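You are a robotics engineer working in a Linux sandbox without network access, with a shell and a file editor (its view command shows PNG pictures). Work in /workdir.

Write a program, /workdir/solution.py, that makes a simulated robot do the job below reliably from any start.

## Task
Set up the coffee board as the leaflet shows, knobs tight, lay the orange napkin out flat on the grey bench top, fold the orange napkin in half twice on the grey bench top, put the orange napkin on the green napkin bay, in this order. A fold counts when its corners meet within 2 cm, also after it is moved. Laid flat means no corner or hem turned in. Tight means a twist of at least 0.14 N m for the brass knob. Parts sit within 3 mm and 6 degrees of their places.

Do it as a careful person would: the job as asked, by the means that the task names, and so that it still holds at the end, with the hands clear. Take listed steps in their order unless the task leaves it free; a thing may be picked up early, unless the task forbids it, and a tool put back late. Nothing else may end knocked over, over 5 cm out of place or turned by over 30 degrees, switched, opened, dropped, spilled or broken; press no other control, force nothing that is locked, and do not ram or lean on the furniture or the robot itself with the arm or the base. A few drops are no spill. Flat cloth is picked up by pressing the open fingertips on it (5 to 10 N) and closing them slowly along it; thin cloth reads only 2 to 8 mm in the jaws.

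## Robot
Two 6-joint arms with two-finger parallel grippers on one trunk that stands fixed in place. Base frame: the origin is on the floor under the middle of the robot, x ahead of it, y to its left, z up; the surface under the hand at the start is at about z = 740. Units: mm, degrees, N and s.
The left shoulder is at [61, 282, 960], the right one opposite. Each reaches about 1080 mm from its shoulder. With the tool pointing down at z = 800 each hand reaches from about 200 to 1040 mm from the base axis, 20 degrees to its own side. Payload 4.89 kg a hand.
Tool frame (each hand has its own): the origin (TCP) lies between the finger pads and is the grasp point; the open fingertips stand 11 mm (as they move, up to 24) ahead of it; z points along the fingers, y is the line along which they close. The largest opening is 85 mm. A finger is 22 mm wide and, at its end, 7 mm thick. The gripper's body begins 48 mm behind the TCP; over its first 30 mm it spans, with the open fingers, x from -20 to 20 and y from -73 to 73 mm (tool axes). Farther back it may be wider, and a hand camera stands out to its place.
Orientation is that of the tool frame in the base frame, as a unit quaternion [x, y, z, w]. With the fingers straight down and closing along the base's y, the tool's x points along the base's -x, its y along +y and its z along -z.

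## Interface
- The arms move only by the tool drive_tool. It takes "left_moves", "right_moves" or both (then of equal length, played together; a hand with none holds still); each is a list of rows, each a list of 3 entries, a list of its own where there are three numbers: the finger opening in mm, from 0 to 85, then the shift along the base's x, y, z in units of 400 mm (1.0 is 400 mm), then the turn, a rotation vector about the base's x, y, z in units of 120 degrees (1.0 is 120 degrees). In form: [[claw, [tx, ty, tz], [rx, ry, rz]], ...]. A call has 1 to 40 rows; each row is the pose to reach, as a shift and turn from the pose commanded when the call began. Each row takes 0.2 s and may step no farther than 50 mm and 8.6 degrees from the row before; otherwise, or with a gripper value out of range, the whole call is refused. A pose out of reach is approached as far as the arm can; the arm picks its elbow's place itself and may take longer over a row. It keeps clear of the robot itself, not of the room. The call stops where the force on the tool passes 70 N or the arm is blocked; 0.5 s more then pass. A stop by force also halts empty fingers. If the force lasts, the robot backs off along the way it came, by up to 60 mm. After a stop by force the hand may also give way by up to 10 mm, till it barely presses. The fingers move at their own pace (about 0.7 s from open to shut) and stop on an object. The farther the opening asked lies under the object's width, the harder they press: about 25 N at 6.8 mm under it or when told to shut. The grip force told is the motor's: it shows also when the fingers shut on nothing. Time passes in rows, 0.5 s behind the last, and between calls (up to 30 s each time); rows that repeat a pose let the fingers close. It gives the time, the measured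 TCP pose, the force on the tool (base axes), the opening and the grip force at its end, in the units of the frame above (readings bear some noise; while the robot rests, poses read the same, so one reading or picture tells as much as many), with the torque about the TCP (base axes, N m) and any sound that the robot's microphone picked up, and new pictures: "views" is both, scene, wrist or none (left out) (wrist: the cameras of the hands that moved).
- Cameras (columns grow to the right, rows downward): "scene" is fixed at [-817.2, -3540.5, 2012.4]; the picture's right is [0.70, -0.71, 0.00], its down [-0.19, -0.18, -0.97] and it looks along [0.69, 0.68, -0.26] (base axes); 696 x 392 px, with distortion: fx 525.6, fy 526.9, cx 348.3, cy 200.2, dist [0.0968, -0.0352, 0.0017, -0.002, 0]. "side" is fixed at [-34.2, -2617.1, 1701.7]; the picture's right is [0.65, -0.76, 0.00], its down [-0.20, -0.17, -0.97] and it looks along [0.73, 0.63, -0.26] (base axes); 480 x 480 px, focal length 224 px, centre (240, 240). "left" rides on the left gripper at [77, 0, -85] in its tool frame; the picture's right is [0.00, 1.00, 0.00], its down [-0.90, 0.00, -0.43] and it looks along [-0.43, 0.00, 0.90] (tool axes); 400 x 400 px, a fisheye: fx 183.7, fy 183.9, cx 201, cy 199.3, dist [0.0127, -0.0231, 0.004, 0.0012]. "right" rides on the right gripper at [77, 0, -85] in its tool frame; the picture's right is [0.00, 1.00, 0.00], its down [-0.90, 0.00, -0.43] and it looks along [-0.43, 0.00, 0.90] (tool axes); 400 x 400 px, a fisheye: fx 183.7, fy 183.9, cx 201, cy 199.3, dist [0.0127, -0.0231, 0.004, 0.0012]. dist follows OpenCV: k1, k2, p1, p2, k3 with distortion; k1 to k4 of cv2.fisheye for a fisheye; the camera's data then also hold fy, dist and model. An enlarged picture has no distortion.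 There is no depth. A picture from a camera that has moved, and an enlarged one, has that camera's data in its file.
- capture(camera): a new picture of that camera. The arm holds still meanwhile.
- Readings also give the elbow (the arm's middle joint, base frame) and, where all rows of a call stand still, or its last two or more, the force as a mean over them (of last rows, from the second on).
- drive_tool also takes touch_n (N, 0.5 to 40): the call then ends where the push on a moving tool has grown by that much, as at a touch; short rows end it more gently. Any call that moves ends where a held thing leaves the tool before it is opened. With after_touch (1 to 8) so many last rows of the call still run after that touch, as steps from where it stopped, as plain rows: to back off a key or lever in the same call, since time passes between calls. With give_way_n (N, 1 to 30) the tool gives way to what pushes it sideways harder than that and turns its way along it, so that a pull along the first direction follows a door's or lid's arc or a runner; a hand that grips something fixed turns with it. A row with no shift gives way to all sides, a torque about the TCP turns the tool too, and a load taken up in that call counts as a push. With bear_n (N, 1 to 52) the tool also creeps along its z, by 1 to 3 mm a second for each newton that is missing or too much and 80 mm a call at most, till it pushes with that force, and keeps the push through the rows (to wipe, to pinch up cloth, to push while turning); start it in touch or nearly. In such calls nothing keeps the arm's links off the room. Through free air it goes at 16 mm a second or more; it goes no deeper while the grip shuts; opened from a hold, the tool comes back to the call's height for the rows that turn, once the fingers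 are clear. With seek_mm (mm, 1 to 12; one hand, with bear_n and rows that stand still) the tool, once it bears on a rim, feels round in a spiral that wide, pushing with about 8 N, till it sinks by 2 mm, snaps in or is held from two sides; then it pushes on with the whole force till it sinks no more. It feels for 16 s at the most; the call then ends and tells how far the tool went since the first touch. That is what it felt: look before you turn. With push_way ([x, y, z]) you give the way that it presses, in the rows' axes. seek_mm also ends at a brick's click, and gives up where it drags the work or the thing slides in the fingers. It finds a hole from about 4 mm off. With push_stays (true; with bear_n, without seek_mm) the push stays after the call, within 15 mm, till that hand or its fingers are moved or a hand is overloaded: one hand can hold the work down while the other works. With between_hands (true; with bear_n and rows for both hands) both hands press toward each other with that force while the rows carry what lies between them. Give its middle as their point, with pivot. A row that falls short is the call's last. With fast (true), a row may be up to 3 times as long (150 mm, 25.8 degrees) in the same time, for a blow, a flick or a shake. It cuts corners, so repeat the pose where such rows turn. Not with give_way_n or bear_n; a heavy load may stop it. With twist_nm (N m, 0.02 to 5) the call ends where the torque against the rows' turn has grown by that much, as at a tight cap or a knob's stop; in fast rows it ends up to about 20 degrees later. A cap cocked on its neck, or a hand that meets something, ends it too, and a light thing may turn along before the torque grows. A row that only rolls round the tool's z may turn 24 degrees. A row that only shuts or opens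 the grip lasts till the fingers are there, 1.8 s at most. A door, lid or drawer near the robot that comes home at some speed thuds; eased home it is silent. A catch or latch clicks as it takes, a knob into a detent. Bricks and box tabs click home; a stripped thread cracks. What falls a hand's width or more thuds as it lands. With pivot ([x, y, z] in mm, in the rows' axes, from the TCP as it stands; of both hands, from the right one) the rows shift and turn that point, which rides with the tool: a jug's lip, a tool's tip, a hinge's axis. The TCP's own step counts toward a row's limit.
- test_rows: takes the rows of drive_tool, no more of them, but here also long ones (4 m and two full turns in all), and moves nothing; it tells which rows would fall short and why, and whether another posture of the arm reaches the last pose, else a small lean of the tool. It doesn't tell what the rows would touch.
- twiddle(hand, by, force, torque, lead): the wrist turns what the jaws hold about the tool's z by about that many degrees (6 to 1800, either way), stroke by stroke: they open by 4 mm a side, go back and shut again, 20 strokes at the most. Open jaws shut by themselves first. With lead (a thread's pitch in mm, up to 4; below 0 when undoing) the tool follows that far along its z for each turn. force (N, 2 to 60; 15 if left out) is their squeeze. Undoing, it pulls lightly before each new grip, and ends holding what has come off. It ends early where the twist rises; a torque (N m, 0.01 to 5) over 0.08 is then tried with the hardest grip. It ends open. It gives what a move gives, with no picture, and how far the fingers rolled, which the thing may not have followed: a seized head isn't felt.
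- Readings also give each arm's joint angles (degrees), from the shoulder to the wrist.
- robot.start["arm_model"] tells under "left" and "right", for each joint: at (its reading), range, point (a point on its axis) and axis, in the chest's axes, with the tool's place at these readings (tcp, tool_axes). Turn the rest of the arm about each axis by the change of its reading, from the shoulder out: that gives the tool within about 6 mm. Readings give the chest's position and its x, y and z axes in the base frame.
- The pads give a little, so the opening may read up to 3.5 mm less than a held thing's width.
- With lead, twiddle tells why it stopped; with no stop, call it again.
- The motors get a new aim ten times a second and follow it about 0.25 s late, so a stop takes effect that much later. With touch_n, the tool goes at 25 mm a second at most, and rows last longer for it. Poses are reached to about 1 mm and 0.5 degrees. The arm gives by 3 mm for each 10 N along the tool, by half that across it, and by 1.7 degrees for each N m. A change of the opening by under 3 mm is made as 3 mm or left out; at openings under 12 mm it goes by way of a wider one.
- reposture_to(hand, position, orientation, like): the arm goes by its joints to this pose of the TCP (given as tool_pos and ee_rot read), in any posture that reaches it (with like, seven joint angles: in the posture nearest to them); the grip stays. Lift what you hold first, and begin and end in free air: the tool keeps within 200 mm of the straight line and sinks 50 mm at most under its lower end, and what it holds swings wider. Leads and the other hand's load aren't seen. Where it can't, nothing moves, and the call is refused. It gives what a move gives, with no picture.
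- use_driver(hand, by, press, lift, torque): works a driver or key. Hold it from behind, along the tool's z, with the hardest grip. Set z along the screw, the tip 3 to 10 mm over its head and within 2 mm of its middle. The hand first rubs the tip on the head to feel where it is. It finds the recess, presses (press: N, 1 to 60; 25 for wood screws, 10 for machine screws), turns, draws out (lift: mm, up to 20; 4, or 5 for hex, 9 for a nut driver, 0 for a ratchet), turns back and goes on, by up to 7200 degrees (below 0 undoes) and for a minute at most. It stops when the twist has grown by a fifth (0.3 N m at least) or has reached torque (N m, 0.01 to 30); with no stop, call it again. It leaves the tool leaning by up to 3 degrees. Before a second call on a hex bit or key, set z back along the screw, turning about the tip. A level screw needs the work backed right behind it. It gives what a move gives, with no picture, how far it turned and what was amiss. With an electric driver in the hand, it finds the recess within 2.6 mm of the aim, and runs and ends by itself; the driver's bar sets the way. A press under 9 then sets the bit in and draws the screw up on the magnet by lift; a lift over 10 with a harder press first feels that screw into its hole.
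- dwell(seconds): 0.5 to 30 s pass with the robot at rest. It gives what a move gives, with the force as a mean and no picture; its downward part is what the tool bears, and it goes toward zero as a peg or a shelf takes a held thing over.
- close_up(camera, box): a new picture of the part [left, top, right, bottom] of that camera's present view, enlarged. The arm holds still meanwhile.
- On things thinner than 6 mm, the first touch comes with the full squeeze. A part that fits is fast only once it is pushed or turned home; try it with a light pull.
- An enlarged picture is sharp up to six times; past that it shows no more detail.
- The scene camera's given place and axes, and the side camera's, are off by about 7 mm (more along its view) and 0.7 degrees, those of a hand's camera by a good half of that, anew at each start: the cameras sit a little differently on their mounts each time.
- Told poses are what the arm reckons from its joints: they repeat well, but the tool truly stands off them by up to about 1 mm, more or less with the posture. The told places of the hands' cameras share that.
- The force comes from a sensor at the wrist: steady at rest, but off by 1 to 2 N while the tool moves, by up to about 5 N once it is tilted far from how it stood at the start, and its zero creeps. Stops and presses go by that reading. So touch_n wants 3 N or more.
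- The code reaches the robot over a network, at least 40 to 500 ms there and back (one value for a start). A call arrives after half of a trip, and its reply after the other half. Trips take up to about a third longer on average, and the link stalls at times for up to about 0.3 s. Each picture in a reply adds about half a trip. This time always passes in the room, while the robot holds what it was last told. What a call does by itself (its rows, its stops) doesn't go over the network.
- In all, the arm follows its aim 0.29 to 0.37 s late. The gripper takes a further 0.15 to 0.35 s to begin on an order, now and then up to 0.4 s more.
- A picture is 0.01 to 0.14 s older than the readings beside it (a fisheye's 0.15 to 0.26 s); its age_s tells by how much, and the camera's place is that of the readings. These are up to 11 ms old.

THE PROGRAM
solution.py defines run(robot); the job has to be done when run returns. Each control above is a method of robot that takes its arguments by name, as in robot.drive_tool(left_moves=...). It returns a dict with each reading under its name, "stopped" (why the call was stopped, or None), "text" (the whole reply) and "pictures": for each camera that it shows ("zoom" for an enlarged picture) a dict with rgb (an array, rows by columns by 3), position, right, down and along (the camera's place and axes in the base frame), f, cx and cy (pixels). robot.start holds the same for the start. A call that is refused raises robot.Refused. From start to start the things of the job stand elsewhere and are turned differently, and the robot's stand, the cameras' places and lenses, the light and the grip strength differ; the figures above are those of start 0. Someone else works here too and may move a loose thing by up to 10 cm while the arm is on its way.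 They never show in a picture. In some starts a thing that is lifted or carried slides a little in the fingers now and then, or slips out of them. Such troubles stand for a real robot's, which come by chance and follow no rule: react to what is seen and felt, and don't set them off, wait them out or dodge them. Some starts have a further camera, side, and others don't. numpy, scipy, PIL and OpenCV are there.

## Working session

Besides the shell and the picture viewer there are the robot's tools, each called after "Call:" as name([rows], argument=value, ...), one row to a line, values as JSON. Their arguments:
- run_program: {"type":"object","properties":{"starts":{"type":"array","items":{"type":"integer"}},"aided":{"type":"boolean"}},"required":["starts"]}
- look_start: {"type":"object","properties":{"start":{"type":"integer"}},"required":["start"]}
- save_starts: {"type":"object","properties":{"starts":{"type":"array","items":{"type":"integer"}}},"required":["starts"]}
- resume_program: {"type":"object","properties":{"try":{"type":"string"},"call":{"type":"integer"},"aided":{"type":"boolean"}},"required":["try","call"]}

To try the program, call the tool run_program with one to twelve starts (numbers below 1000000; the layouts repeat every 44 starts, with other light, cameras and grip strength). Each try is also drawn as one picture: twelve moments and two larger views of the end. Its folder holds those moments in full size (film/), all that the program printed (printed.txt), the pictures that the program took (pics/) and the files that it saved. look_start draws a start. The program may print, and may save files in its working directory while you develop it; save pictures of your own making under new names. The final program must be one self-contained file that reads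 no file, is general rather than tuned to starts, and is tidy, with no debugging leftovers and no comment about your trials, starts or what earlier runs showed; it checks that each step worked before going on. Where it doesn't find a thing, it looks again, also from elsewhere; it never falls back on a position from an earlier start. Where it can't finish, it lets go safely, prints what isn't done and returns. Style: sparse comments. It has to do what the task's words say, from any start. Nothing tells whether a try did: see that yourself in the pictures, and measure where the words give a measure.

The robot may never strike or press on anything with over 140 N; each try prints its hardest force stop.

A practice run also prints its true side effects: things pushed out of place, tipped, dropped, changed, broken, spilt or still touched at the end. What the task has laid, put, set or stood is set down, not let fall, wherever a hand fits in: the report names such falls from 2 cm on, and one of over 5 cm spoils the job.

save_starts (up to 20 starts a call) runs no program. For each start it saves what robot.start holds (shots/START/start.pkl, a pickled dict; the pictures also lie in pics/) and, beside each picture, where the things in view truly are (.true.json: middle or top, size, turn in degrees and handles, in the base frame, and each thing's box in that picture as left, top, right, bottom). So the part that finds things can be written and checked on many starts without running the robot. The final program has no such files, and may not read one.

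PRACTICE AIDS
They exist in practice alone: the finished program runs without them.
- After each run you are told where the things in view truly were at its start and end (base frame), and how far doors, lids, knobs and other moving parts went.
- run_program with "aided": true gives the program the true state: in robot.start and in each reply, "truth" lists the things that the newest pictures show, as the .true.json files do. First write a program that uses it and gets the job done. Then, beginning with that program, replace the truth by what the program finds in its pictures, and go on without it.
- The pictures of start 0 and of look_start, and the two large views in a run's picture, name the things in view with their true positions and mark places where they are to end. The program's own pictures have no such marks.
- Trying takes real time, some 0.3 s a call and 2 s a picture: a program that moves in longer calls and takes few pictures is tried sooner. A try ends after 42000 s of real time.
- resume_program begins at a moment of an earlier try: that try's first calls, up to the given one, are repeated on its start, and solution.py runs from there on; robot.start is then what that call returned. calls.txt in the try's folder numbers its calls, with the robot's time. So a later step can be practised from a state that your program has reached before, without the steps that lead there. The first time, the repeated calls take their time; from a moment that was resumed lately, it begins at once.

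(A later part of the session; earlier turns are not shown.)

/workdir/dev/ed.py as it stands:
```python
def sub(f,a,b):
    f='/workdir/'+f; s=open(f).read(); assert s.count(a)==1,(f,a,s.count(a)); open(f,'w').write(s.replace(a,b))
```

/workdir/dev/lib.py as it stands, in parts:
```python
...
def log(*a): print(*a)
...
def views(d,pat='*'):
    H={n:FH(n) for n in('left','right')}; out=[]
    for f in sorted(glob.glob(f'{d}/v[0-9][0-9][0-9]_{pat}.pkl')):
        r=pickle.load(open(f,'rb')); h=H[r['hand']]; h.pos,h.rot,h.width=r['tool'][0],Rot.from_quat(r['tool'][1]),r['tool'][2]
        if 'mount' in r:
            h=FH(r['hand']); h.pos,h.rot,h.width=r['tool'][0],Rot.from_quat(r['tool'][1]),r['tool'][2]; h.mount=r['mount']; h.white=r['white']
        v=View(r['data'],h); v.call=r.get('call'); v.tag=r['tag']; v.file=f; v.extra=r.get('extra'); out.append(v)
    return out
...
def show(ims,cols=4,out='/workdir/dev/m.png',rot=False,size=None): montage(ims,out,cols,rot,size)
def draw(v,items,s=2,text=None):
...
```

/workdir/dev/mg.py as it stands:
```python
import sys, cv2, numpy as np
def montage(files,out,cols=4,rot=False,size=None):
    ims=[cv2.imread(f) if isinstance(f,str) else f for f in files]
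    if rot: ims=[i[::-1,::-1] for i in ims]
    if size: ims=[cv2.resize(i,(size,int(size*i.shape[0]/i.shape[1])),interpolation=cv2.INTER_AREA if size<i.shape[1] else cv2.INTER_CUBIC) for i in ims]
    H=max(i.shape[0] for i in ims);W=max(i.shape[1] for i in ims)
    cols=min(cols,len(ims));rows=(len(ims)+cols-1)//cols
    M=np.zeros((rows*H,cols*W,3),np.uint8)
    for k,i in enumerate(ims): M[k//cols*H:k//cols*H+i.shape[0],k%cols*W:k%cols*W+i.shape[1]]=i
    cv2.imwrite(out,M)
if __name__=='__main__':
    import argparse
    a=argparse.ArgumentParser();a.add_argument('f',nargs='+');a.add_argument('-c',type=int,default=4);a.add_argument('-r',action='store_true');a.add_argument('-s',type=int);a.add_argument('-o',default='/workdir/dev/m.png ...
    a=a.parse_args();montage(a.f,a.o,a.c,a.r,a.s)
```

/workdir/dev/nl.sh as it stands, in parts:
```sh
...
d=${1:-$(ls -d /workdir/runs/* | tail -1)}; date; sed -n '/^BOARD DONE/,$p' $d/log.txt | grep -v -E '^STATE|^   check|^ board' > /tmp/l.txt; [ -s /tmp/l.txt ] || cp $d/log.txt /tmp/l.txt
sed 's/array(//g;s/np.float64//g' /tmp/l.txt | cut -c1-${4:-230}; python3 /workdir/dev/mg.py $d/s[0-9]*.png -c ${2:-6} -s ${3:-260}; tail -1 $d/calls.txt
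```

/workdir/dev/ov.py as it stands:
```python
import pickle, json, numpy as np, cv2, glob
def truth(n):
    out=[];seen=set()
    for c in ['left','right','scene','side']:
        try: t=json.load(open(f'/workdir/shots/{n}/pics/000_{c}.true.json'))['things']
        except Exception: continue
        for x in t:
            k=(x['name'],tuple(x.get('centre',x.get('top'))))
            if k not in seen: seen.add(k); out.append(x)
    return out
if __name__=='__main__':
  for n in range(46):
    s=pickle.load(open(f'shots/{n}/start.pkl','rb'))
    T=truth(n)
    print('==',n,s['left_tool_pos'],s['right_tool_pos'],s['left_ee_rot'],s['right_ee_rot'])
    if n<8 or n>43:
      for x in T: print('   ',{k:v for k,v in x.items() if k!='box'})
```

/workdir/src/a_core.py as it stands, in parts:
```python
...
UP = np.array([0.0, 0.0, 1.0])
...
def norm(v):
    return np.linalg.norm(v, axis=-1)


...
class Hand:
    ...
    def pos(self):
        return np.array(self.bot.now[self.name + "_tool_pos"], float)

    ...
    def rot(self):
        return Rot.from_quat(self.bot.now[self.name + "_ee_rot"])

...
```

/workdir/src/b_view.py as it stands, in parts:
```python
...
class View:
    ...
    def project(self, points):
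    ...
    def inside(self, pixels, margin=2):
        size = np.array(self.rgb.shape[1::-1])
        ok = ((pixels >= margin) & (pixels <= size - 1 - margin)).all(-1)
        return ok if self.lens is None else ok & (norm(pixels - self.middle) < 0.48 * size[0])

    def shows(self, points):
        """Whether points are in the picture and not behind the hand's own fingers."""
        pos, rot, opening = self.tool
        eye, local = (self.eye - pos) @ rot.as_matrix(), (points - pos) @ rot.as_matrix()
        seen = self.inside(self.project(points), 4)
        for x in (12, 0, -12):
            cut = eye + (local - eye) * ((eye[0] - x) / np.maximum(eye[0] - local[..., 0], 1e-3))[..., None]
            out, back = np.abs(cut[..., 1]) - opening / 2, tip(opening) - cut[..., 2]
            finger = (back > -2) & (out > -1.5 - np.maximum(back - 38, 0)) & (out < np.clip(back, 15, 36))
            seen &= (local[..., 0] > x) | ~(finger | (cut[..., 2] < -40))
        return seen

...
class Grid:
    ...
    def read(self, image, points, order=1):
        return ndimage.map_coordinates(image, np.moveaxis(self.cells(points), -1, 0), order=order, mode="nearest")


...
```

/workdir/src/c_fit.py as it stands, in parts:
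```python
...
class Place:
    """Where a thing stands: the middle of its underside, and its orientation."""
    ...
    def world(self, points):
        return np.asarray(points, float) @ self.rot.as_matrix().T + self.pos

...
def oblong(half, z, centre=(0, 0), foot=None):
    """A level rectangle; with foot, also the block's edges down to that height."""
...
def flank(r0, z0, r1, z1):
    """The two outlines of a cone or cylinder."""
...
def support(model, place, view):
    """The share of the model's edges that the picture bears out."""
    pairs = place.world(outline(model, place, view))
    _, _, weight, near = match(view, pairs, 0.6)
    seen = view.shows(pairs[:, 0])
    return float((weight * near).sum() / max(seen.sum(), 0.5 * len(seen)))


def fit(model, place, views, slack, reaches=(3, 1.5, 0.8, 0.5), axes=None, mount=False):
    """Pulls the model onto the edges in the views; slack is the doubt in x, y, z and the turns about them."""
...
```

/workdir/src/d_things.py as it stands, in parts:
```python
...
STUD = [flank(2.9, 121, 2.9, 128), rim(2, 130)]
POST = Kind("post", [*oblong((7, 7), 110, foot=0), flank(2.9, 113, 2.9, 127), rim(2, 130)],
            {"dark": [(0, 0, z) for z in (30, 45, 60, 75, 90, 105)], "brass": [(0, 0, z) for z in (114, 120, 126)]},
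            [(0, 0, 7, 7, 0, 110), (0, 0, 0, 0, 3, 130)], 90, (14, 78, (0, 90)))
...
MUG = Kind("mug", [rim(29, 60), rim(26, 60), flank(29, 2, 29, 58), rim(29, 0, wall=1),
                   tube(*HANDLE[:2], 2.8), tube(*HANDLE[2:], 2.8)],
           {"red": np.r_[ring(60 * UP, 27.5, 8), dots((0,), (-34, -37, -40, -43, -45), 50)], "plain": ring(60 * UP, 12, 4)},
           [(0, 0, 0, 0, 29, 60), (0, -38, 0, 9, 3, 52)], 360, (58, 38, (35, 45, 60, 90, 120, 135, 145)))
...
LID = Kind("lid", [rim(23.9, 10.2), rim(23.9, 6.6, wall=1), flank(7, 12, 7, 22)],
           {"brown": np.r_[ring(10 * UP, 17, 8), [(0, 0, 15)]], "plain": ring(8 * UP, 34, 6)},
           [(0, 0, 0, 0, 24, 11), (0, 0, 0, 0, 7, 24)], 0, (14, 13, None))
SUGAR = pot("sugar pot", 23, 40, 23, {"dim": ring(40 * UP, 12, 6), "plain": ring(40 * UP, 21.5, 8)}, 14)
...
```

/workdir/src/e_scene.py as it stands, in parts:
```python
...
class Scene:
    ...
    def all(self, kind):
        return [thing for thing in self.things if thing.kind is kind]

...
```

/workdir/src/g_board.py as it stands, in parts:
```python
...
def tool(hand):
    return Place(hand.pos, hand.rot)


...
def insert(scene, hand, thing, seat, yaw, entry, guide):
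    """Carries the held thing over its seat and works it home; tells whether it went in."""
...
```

```bash
cd /workdir && cat > dev/f2.py <<'E'
exec(open('/workdir/dev/lib.py').read())
ims=[]
for s in sys.argv[1:]:
    for v in views(f'runs/055_start{s}','held_post'):
        pl=Place(v.extra[0],Rot.from_quat(v.extra[1]))
        ims.append(draw(v,[(POST.edges,pl)],1,f's{s} c{v.call}'))
show(ims,4,size=400)
E
python3 dev/f2.py 2 7 19
```

```text
(no output)
```

View /workdir/dev/m.png

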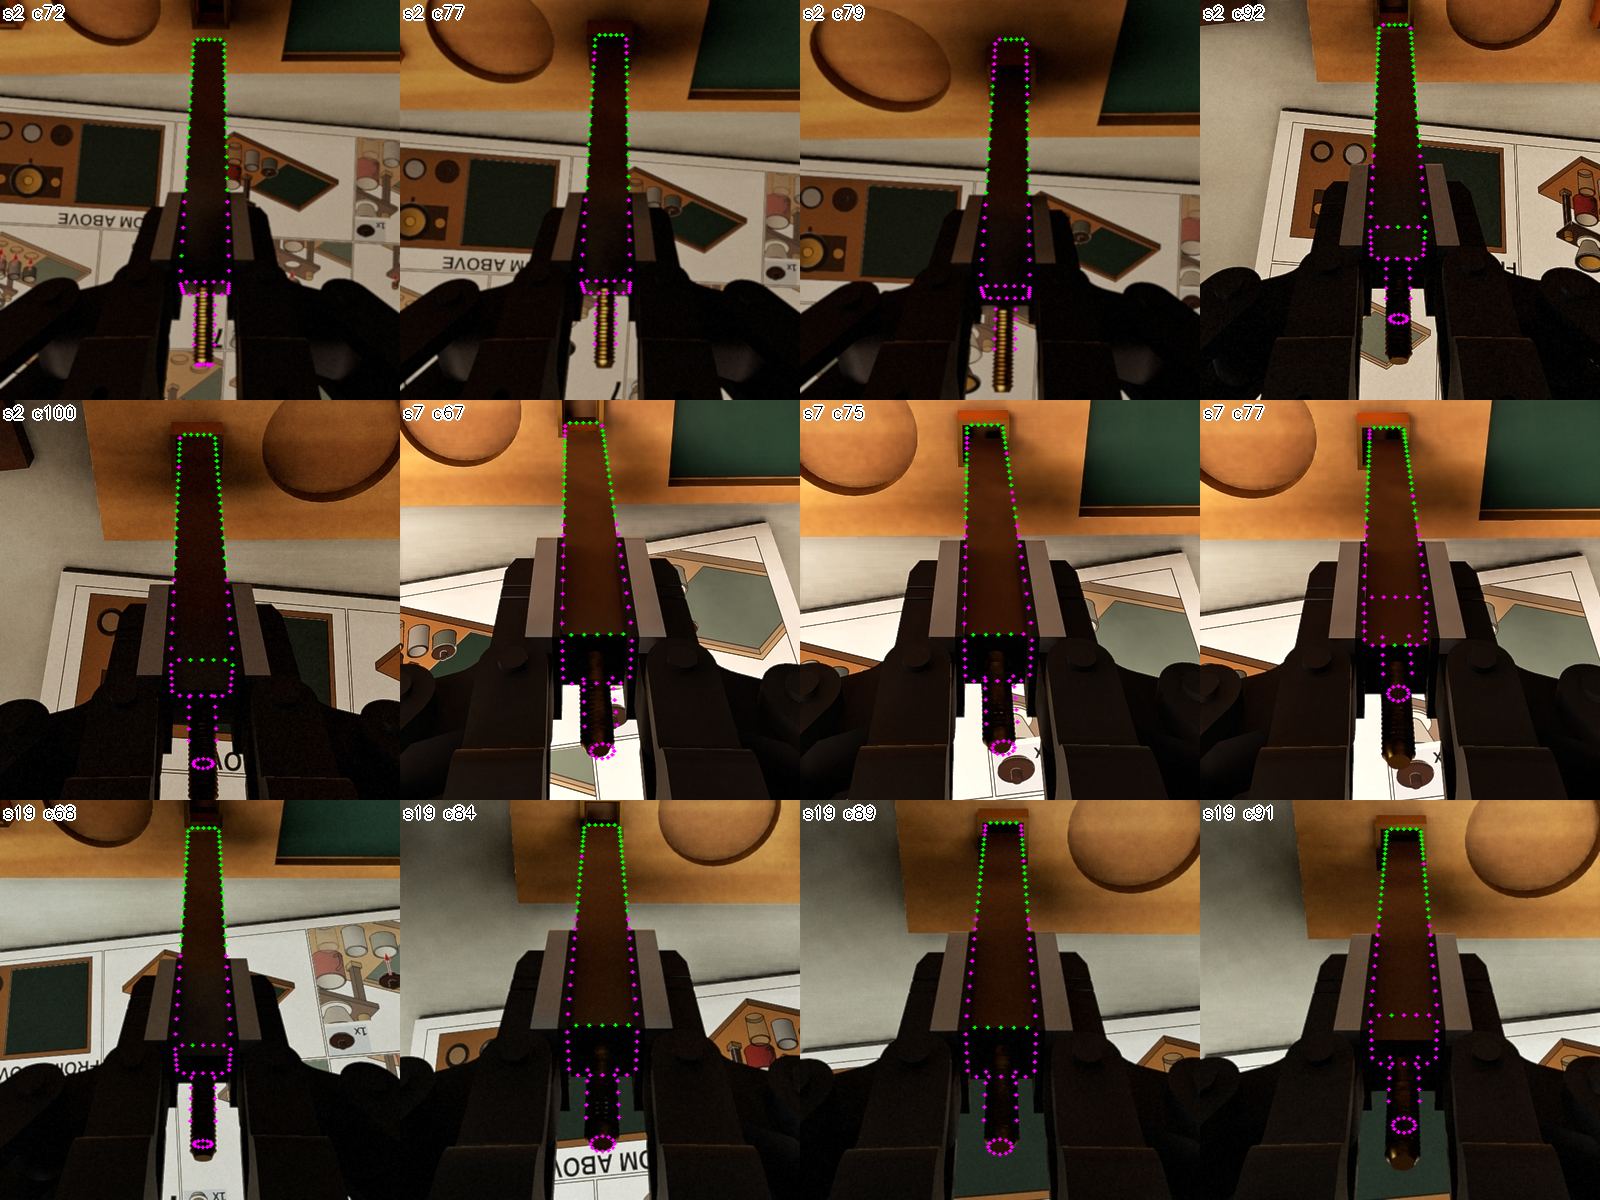

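```bash
cd /workdir && python3 - <<'E'
import sys; sys.path.insert(0,'/workdir/dev')
from ed import sub
sub('src/b_view.py',"""        pos, rot, opening = self.tool
        eye, local = (self.eye - pos) @ rot.as_matrix(), (points - pos) @ rot.as_matrix()
        seen = self.inside(self.project(points), 4)
        for x in (12, 0, -12):
""","""        pos, rot, opening = self.tool
        eye, local = (self.eye - pos) @ rot.as_matrix(), (points - pos) @ rot.as_matrix()
        seen = self.inside(self.project(points), 4)
        between = (np.abs(local) < (25, min(opening / 2 + 1, 9), 45)).all(-1)
        for x in (12, 0, -12):
""")
sub('src/b_view.py',"seen &= (local[..., 0] > x) | ~(finger","seen &= between | (local[..., 0] > x) | ~(finger")
E
cat > dev/f3.py <<'E'
exec(open('/workdir/dev/lib.py').read())
import re
def cases():
    for d in sorted(glob.glob('runs/055_start*')):
        L=[l for l in open(d+'/log.txt') if l.startswith((' held post',' seek'))]
        L=[(l,i+1<len(L) and L[i+1].startswith(' seek')) for i,l in enumerate(L) if l.startswith(' held post') and 'holder' not in l]
        for v,(l,sk) in zip(views(d,'held_post'),L):
            n=[np.array([float(x) for x in re.findall(r'-?\d+\.?\d*',g)]) for g in re.findall(r'\[([^\[\]]*)\]',l)]
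            est=Place(v.extra[0],Rot.from_quat(v.extra[1])); first=Place(est.pos-n[0],Rot.from_rotvec(-n[1],degrees=True)*est.rot)
            yield d[14:],v,first,est,est.pos-n[2],sk
ENDS=[*oblong((7,7),110),*STUD,flank(2.9,113,2.9,120)]
if __name__=='__main__':
  ims=[]
  for s,v,first,est,tr,sk in cases():
    T=Place(*v.tool[:2])
    places=[fit(POST.edges,Place(first.pos-by*UP,first.rot),[v],[.7,.5,1.2,1,1.2,0],(2,1.2,.7,.5),T) for by in range(-12,19,3)]
    sc=[support(POST.edges,p,v)-norm(p.pos-first.pos)/300 for p in places]; p=places[int(np.argmax(sc))]
    rival=max(c for c,q in zip(sc,places) if abs(q.pos[2]-p.pos[2])>3)
    mid=p.world([0,0,65])
    print(s,v.call,'seek' if sk else '',f'true slide {tr[2]-first.pos[2]:.1f} old {est.pos[2]-tr[2]:.1f} new {p.pos[2]-tr[2]:.1f} xy',(mid-tr)[:2].round(1),'foot',(p.pos-first.pos)[:2].round(1),f'{max(sc):.2f} rival {rival:.2f}')
    if abs(p.pos[2]-tr[2])>2: ims.append(draw(v,[(POST.edges,p)],1,f's{s} c{v.call}'))
  if ims: show(ims,4,size=400)
E
python3 dev/f3.py
```

```text
1 67  true slide 0.4 old -0.7 new -0.9 xy [-0.7 -0.8] foot [-1.5 -0.5] 0.78 rival 0.66
1 72  true slide -0.1 old 0.2 new 0.4 xy [-0.9 -0.1] foot [-1.1 -0.1] 0.73 rival 0.63
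1 74 seek true slide 3.9 old -3.0 new 0.1 xy [ 0.4 -0.3] foot [-1.6 -0.5] 0.70 rival 0.67
1 86  true slide 0.3 old -0.5 new -0.8 xy [-0.6 -0.6] foot [-1.7 -0.1] 0.80 rival 0.72
1 94  true slide -0.3 old 0.0 new 0.4 xy [-1.1 -0.5] foot [-2.1 -0.4] 0.78 rival 0.63
1 96 seek true slide 0.6 old -0.2 new 2.1 xy [ 1.  -0.5] foot [0.8 0.1] 0.71 rival 0.54
10 66  true slide -0.7 old 0.7 new 0.5 xy [-0.1  0.1] foot [1.3 0.1] 0.82 rival 0.75
10 86  true slide -0.4 old 0.8 new 0.8 xy [ 0.4 -0.3] foot [0.8 0.4] 0.90 rival 0.63
10 101  true slide 0.2 old -1.9 new -0.2 xy [-0.1 -0.2] foot [-0.4 -0.1] 0.79 rival 0.73
12 66  true slide 0.0 old 0.1 new 0.0 xy [0.2 0.2] foot [1.  0.1] 0.90 rival 0.88
12 86  true slide 0.5 old -3.5 new 0.0 xy [-0.2  1.3] foot [0.8 0.2] 0.84 rival 0.70
14 61  true slide -1.3 old 1.1 new 0.2 xy [ 0.9 -0.1] foot [ 0.6 -0. ] 0.82 rival 0.76
14 78 seek true slide -0.6 old -5.4 new 0.3 xy [-0.5  0.1] foot [-0.6  0.5] 0.91 rival 0.70
15 67  true slide -0.1 old 0.2 new -1.4 xy [ 0.7 -0.8] foot [-1.2  0.1] 0.77 rival 0.69
15 86 seek true slide -0.2 old -0.3 new -0.2 xy [ 0.1 -0.4] foot [-0.2 -0.6] 0.84 rival 0.62
19 68  true slide -0.4 old -2.4 new 0.4 xy [-0.6  0.3] foot [-0.6 -0.3] 0.85 rival 0.67
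19 84  true slide -0.4 old -0.2 new -0.3 xy [-0.4  0.1] foot [-0.8 -0.7] 0.84 rival 0.67
19 89  true slide 0.2 old -0.7 new -0.6 xy [-1.3  0.5] foot [-2.4 -0.2] 0.73 rival 0.62
19 91 seek true slide 3.9 old -7.1 new -0.8 xy [-1.2  0.5] foot [-3.  -0.3] 0.76 rival 0.68
2 72  true slide 0.1 old -0.4 new -0.1 xy [0.9 0.1] foot [ 0.6 -0.8] 0.74 rival 0.70
2 77  true slide 0.2 old -0.7 new -0.2 xy [ 0.1 -0.2] foot [-1.1 -0.4] 0.75 rival 0.68
2 79 seek true slide 4.7 old -5.1 new 1.8 xy [ 0.8 -0.6] foot [-0.5 -0.3] 0.57 rival 0.53
2 92  true slide 0.7 old -9.0 new -0.4 xy [-0.2 -0.2] foot [-0.7 -0.5] 0.88 rival 0.72
2 100  true slide 0.2 old -7.5 new -0.0 xy [-1.  -0.7] foot [-0.6 -0.5] 0.77 rival 0.73
21 67  true slide -1.7 old 0.9 new -0.5 xy [-0.3 -0.8] foot [-2.4 -0.5] 0.75 rival 0.62
21 86  true slide -0.2 old -2.6 new 0.5 xy [-0.5 -1.1] foot [0.2 0. ] 0.88 rival 0.69
21 94  true slide 0.1 old -2.7 new -0.0 xy [-0.8 -1. ] foot [ 0.5 -0.5] 0.80 rival 0.62
21 96 seek true slide 0.0 old -3.0 new 0.0 xy [ 0.4 -1.1] foot [ 1.3 -0.7] 0.65 rival 0.58
3 73  true slide 0.2 old -0.8 new -0.7 xy [0.2 0. ] foot [-1.2 -0.2] 0.86 rival 0.70
3 81  true slide -0.5 old 0.0 new 0.7 xy [-0.7  0.2] foot [-2.  -0.4] 0.81 rival 0.67
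3 83 seek true slide 3.8 old -3.5 new 1.5 xy [0.8 0.3] foot [1.6 0. ] 0.71 rival 0.64
3 95  true slide -16.0 old 7.0 new -1.0 xy [1.4 0.4] foot [1.4 0.3] 0.80 rival 0.71
3 103  true slide -15.9 old 10.4 new 19.0 xy [ 0.9 -0.6] foot [-3.2 -0.3] 0.75 rival 0.72
7 67  true slide 0.3 old -0.3 new -0.2 xy [-0.4  0.6] foot [1.3 0.2] 0.89 rival 0.68
7 75  true slide 0.4 old -0.7 new 0.2 xy [-0.4 -0.3] foot [2.2 0.5] 0.87 rival 0.68
7 77 seek true slide 2.9 old -12.5 new 0.3 xy [0.2 0.7] foot [1.2 0.6] 0.88 rival 0.66
8 65  true slide -5.3 old 0.5 new 0.3 xy [-0.  -0.2] foot [0. 0.] 0.92 rival 0.78
8 71  true slide -5.2 old -0.2 new -0.1 xy [-0.4  0.2] foot [-1.6  0. ] 0.78 rival 0.74
8 73 seek true slide -3.6 old 0.8 new 0.5 xy [0.9 0.3] foot [0.1 0.5] 0.76 rival 0.65
8 85 seek true slide -0.3 old 0.1 new 0.1 xy [0.4 0.7] foot [-0.8  0.5] 0.93 rival 0.73
9 65  true slide 0.1 old 0.0 new -0.2 xy [ 0.3 -1.3] foot [ 0.2 -0.1] 0.92 rival 0.77
9 73  true slide 0.2 old -1.5 new -0.3 xy [-0.1 -0.7] foot [ 0.3 -0.6] 0.82 rival 0.74
9 75 seek true slide 4.7 old -10.3 new -0.5 xy [-0.  -1.5] foot [-1.1 -0.5] 0.74 rival 0.66
9 87  true slide -0.2 old -8.9 new 0.2 xy [-0.  -1.2] foot [0.5 0.1] 0.89 rival 0.76
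```

```bash
cd /workdir && f(){ sed 's/array(//g;s/np.float64//g; s/  */ /g; s/\[ /[/g' | cut -c1-170; }; echo == 8; grep -E 'mug' runs/055_start8/log.txt | f | head -20; echo == 15; awk '/^route lid/{f=1} /^BOARD/{f=0} f' runs/055_start15/log.txt | f; echo; for d in runs/055_start*; do echo $d $(awk '/^route/{k=$2} /^ seek/{if(k!="post")printf "seek:%s ",k} /^ trouble/{if(!b)printf "trouble:%s ",k} /^refind/{printf "refind:%s ",$2} /relay/{printf "relay:%s ",$2} /^BOARD/{b=1;printf "t=%s",$3}' $d/log.txt); done
```

```text
== 8
 check mug [510.38 446.54 740. ] -12.6 0.79 1.0
route mug left [-47.64 0. ] [-122.29 0. ] [754.19 141.1 748. ]
 check mug [510.43 447.15 740. ] -12.8 0.95 0.75
 seen mug [510.43 447.15 740. ] moved [0.05 0.61 0. ] [err [0.1, 0.9, 0.0] yaw 0.2 truetilt 0]
 gripped mug 57.6 [0.17 -0.05 0.63] [-1. 0.6 0.4] 42.0
 trouble a move was stopped: stopped in row 3 (left hand): the held thing left the tool; the commanded pose is now the measured one 47.4 [510.5 447.3 826.1] [{'name': 'en
route mug left [-47.85 0. ] [-122.29 0. ] [754.19 141.1 748. ]
 check mug [514.64 456.68 740. ] 156.0 0.98 0.97
 seen mug [514.64 456.68 740. ] moved [4.14 9.38 0. ] [err [0.2, 0.8, 0.0] yaw -44.0 truetilt 0]
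route mug left [-58.99 0. ] [57.71 0. ] [754.19 141.1 748. ]
 check mug [514.46 456.62 740. ] 155.1 0.86 0.51
 seen mug [514.46 456.62 740. ] moved [-0.18 -0.06 0. ] [err [0.0, 0.7, 0.0] yaw -44.9 truetilt 0]
 gripped mug 57.3 [0.34 -0.32 -0.07] [-0.6 0.2 -0.2] 41.3
 held mug 57.3 change [0.24 0.04 0.19] [0.24 -0.05 -0.87] 0.83 [err [1.0, 0.9, 0.1] yaw -46.3 truetilt 0]
 down mug [0.62 -0.17 0.09] [-0.7 0.2 1. ] True
 check mug [755.96 141.74 748. ] 138.6 0.87 0.9
 after mug [0.66 0.3 0. ] -134.31 [err [0.2, 0.4, 0.0] yaw -46.1 truetilt 0]
 check mug [755.92 141.75 748. ] -88.9 0.84 0.0
 after mug [0.62 0.31 0. ] -1.81 [err [0.2, 0.4, 0.0] yaw -46.1 truetilt 0]
STATE {'things': [('board', [702.97, 231.24, 740.0], -87.08), ('leaflet', [854.53, -54.18, 740.0], -98.97), ('bridge', [755.61, 141.31, 858.0], -87.08), ('filter', [755.6
== 15
route lid left [0. 0.] [-74.69 0. ] [708.18 381.47 781.7 ]
 check lid [610.3 805.66 740. ] 0.0 0.9 0.66
 seen lid [610.3 805.66 740. ] moved [-0.96 -0.25 0. ] [err [0.3, -0.3, 0.0] yaw 33.0 truetilt 0]
 gripped lid 13.7 [-0.4 -0.36 -0.41] [0.2 -0.2 1. ] 44.4
 held lid 13.7 change [-0.78 -1.21 -1.27] [-1.75 0.45 0. ] 0.89 [err [-0.6, -1.7, -1.5] yaw 32.7 truetilt 0]
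 board [-0.3 -0.18 0.15] -0.05 0.05 0.53
 guide [-0.39 1.01 0. ] 0.75
 held lid 13.7 change [-0.73 0.36 0.63] [0.45 0.58 0.01] 0.84 [err [-0.3, 0.2, 1.9] yaw 32.1 truetilt 2]
 down lid [0.26 1.88 6.23] [-0.8 0.1 0.6] False
 held lid 13.7 change [-1.05 0.19 -0.15] [-0.86 0.63 0.04] 0.82 [err [-0.9, 0.8, 2.6] yaw 25.8 truetilt 6]
 seek 2.86 None [-5.5 -3.8 9.6]
 board [-0.02 -0.35 0.31] -0.01 0.05 0.61
 check lid [709.18 381.16 781.7 ] -89.7 0.65 0.0
 after lid [1.02 0.03 0. ] 0.0 [err [-1.8, -0.9, 1.7] yaw 10.3 truetilt 9]

runs/055_start1 relay:bridge refind:bridge relay:bridge relay:knob relay:knob t=932.5
runs/055_start10 relay:post refind:bridge relay:knob trouble:dripper refind:dripper t=853.0
runs/055_start12 relay:bridge relay:knob relay:knob t=1020.4
runs/055_start14 relay:knob seek:lid t=927.8
runs/055_start15 relay:knob seek:lid t=798.0
runs/055_start19 refind:post
runs/055_start2 refind:post
runs/055_start21 trouble:bridge relay:knob refind:knob relay:knob t=844.9
runs/055_start3 relay:knob refind:glass t=869.5
runs/055_start7 refind:post
runs/055_start8 trouble:mug seek:dripper t=967.0
runs/055_start9 relay:knob relay:knob t=857.6
```

```bash
cd /workdir && cat > dev/f4.py <<'E'
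exec(open('/workdir/dev/lib.py').read())
ims=[]
for v in views('runs/055_start8','mug')[-6:]:
    ims.append(draw(v,[(MUG.edges,Place(v.extra[0],Rot.from_quat(v.extra[1])))],1,f'mug c{v.call}'))
d='runs/055_start15'
for t,M in (('held_lid',LID),('guide',SUGAR),('lid',LID)):
  for v in views(d,t)[-3 if t=='held_lid' else -1:]:
    ims.append(draw(v,[(M.edges,Place(v.extra[0],Rot.from_quat(v.extra[1])))],1,f'{t} c{v.call}'))
ims.append(draw(v,[],1))
show(ims,4,size=380)
E
python3 dev/f4.py; awk '/^route lid/{f=1} /^BOARD/{f=0} f' runs/055_start14/log.txt | sed 's/  */ /g' | cut -c1-150; grep -h -E '^ (down|after) lid' runs/055_start*/log.txt | sed 's/  */ /g' | cut -c1-100
```

```text
route lid left [-75. 0.] [-73.03 0. ] [653.86 292.53 781.7 ]
 check lid [693.8 578.31 740. ] 0.0 0.81 0.64
 seen lid [693.8 578.31 740. ] moved [-0.08 -0.35 0. ] [err [-0.2, 0.3, 0.0] yaw 44.0 truetilt 0]
 gripped lid 13.5 [ 0.4 0.09 -0.71] [ 0.6 -0.2 0.1] 25.4
 held lid 13.3 change [ 0.29 -1.03 -7.4 ] [-0.66 -0.25 0. ] 0.95 [err [-0.2, -0.3, -1.2] yaw 45.6 truetilt 0]
 board [ 0.24 -0.13 0.1 ] -0.26 0.04 0.58
 guide [-0.35 0.01 0. ] 0.66
 held lid 13.3 change [ 0.17 -0.18 -6.59] [ 0.41 -0.04 -0. ] 0.93 [err [-0.2, 0.3, 0.4] yaw 45.6 truetilt 1]
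 down lid [0.2 0.63 4.72] [-0.1 -0.4 0.7] False
 held lid 13.5 change [ 0.28 -0.69 -2.68] [-1.17 -0.39 -0. ] 0.81 [err [-0.4, -0.4, 2.3] yaw 41.1 truetilt 3]
 seek 0.62 None [ 0.1 -3.9 8.8]
 board [0.21 0. 0.01] -0.15 0.12 0.6
 check lid [652.86 293.85 781.7 ] -88.2 0.83 0.0
 after lid [-1.12 1.16 0. ] 0.0 [err [1.0, -0.3, 0.7] yaw -49.2 truetilt 0]
 down lid [-0.18 0.07 -0.43] [-0.1 0.4 0.6] True
 after lid [-0.6 0.17 0. ] 0.0 [err [0.2, -0.2, 0.7] yaw 81.8 truetilt 0]
 down lid [-0.14 -0.38 -2.6 ] [-0.2 -0.3 0.3] True
 after lid [-0.79 1.27 0. ] 0.0 [err [0.8, -1.2, 0.7] yaw -33.7 truetilt 0]
 down lid [-0.02 -0.13 -0.62] [ 0.6 -0.7 2. ] True
 after lid [0.17 0.8 0. ] 0.0 [err [-0.5, 0.2, 0.7] yaw 6.8 truetilt 0]
 down lid [0.2 0.63 4.72] [-0.1 -0.4 0.7] False
 after lid [-1.12 1.16 0. ] 0.0 [err [1.0, -0.3, 0.7] yaw -49.2 truetilt 0]
 down lid [0.26 1.88 6.23] [-0.8 0.1 0.6] False
 after lid [1.02 0.03 0. ] 0.0 [err [-1.8, -0.9, 1.7] yaw 10.3 truetilt 9]
 down lid [ 0.63 -0.14 -0.42] [-0.9 -0.6 1. ] True
 after lid [0.06 0.65 0. ] 0.0 [err [-0.7, -0.3, 0.7] yaw -34.3 truetilt 0]
 down lid [ 0.83 0.25 -1.89] [0.1 0.2 0.6] True
 after lid [0.45 1.19 0. ] 0.0 [err [-0.2, -1.4, 0.7] yaw 34.0 truetilt 0]
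 down lid [ 0.01 0.12 -0.5 ] [-1.8 0.6 1.1] True
 after lid [-0.62 0.27 0. ] 0.0 [err [1.6, 0.2, 0.7] yaw 66.9 truetilt 0]
 down lid [ 0.07 0.08 -0.49] [0. 0.4 2. ] True
 after lid [-0.39 0.8 0. ] 0.0 [err [0.1, -0.4, 0.7] yaw -0.7 truetilt 0]
```

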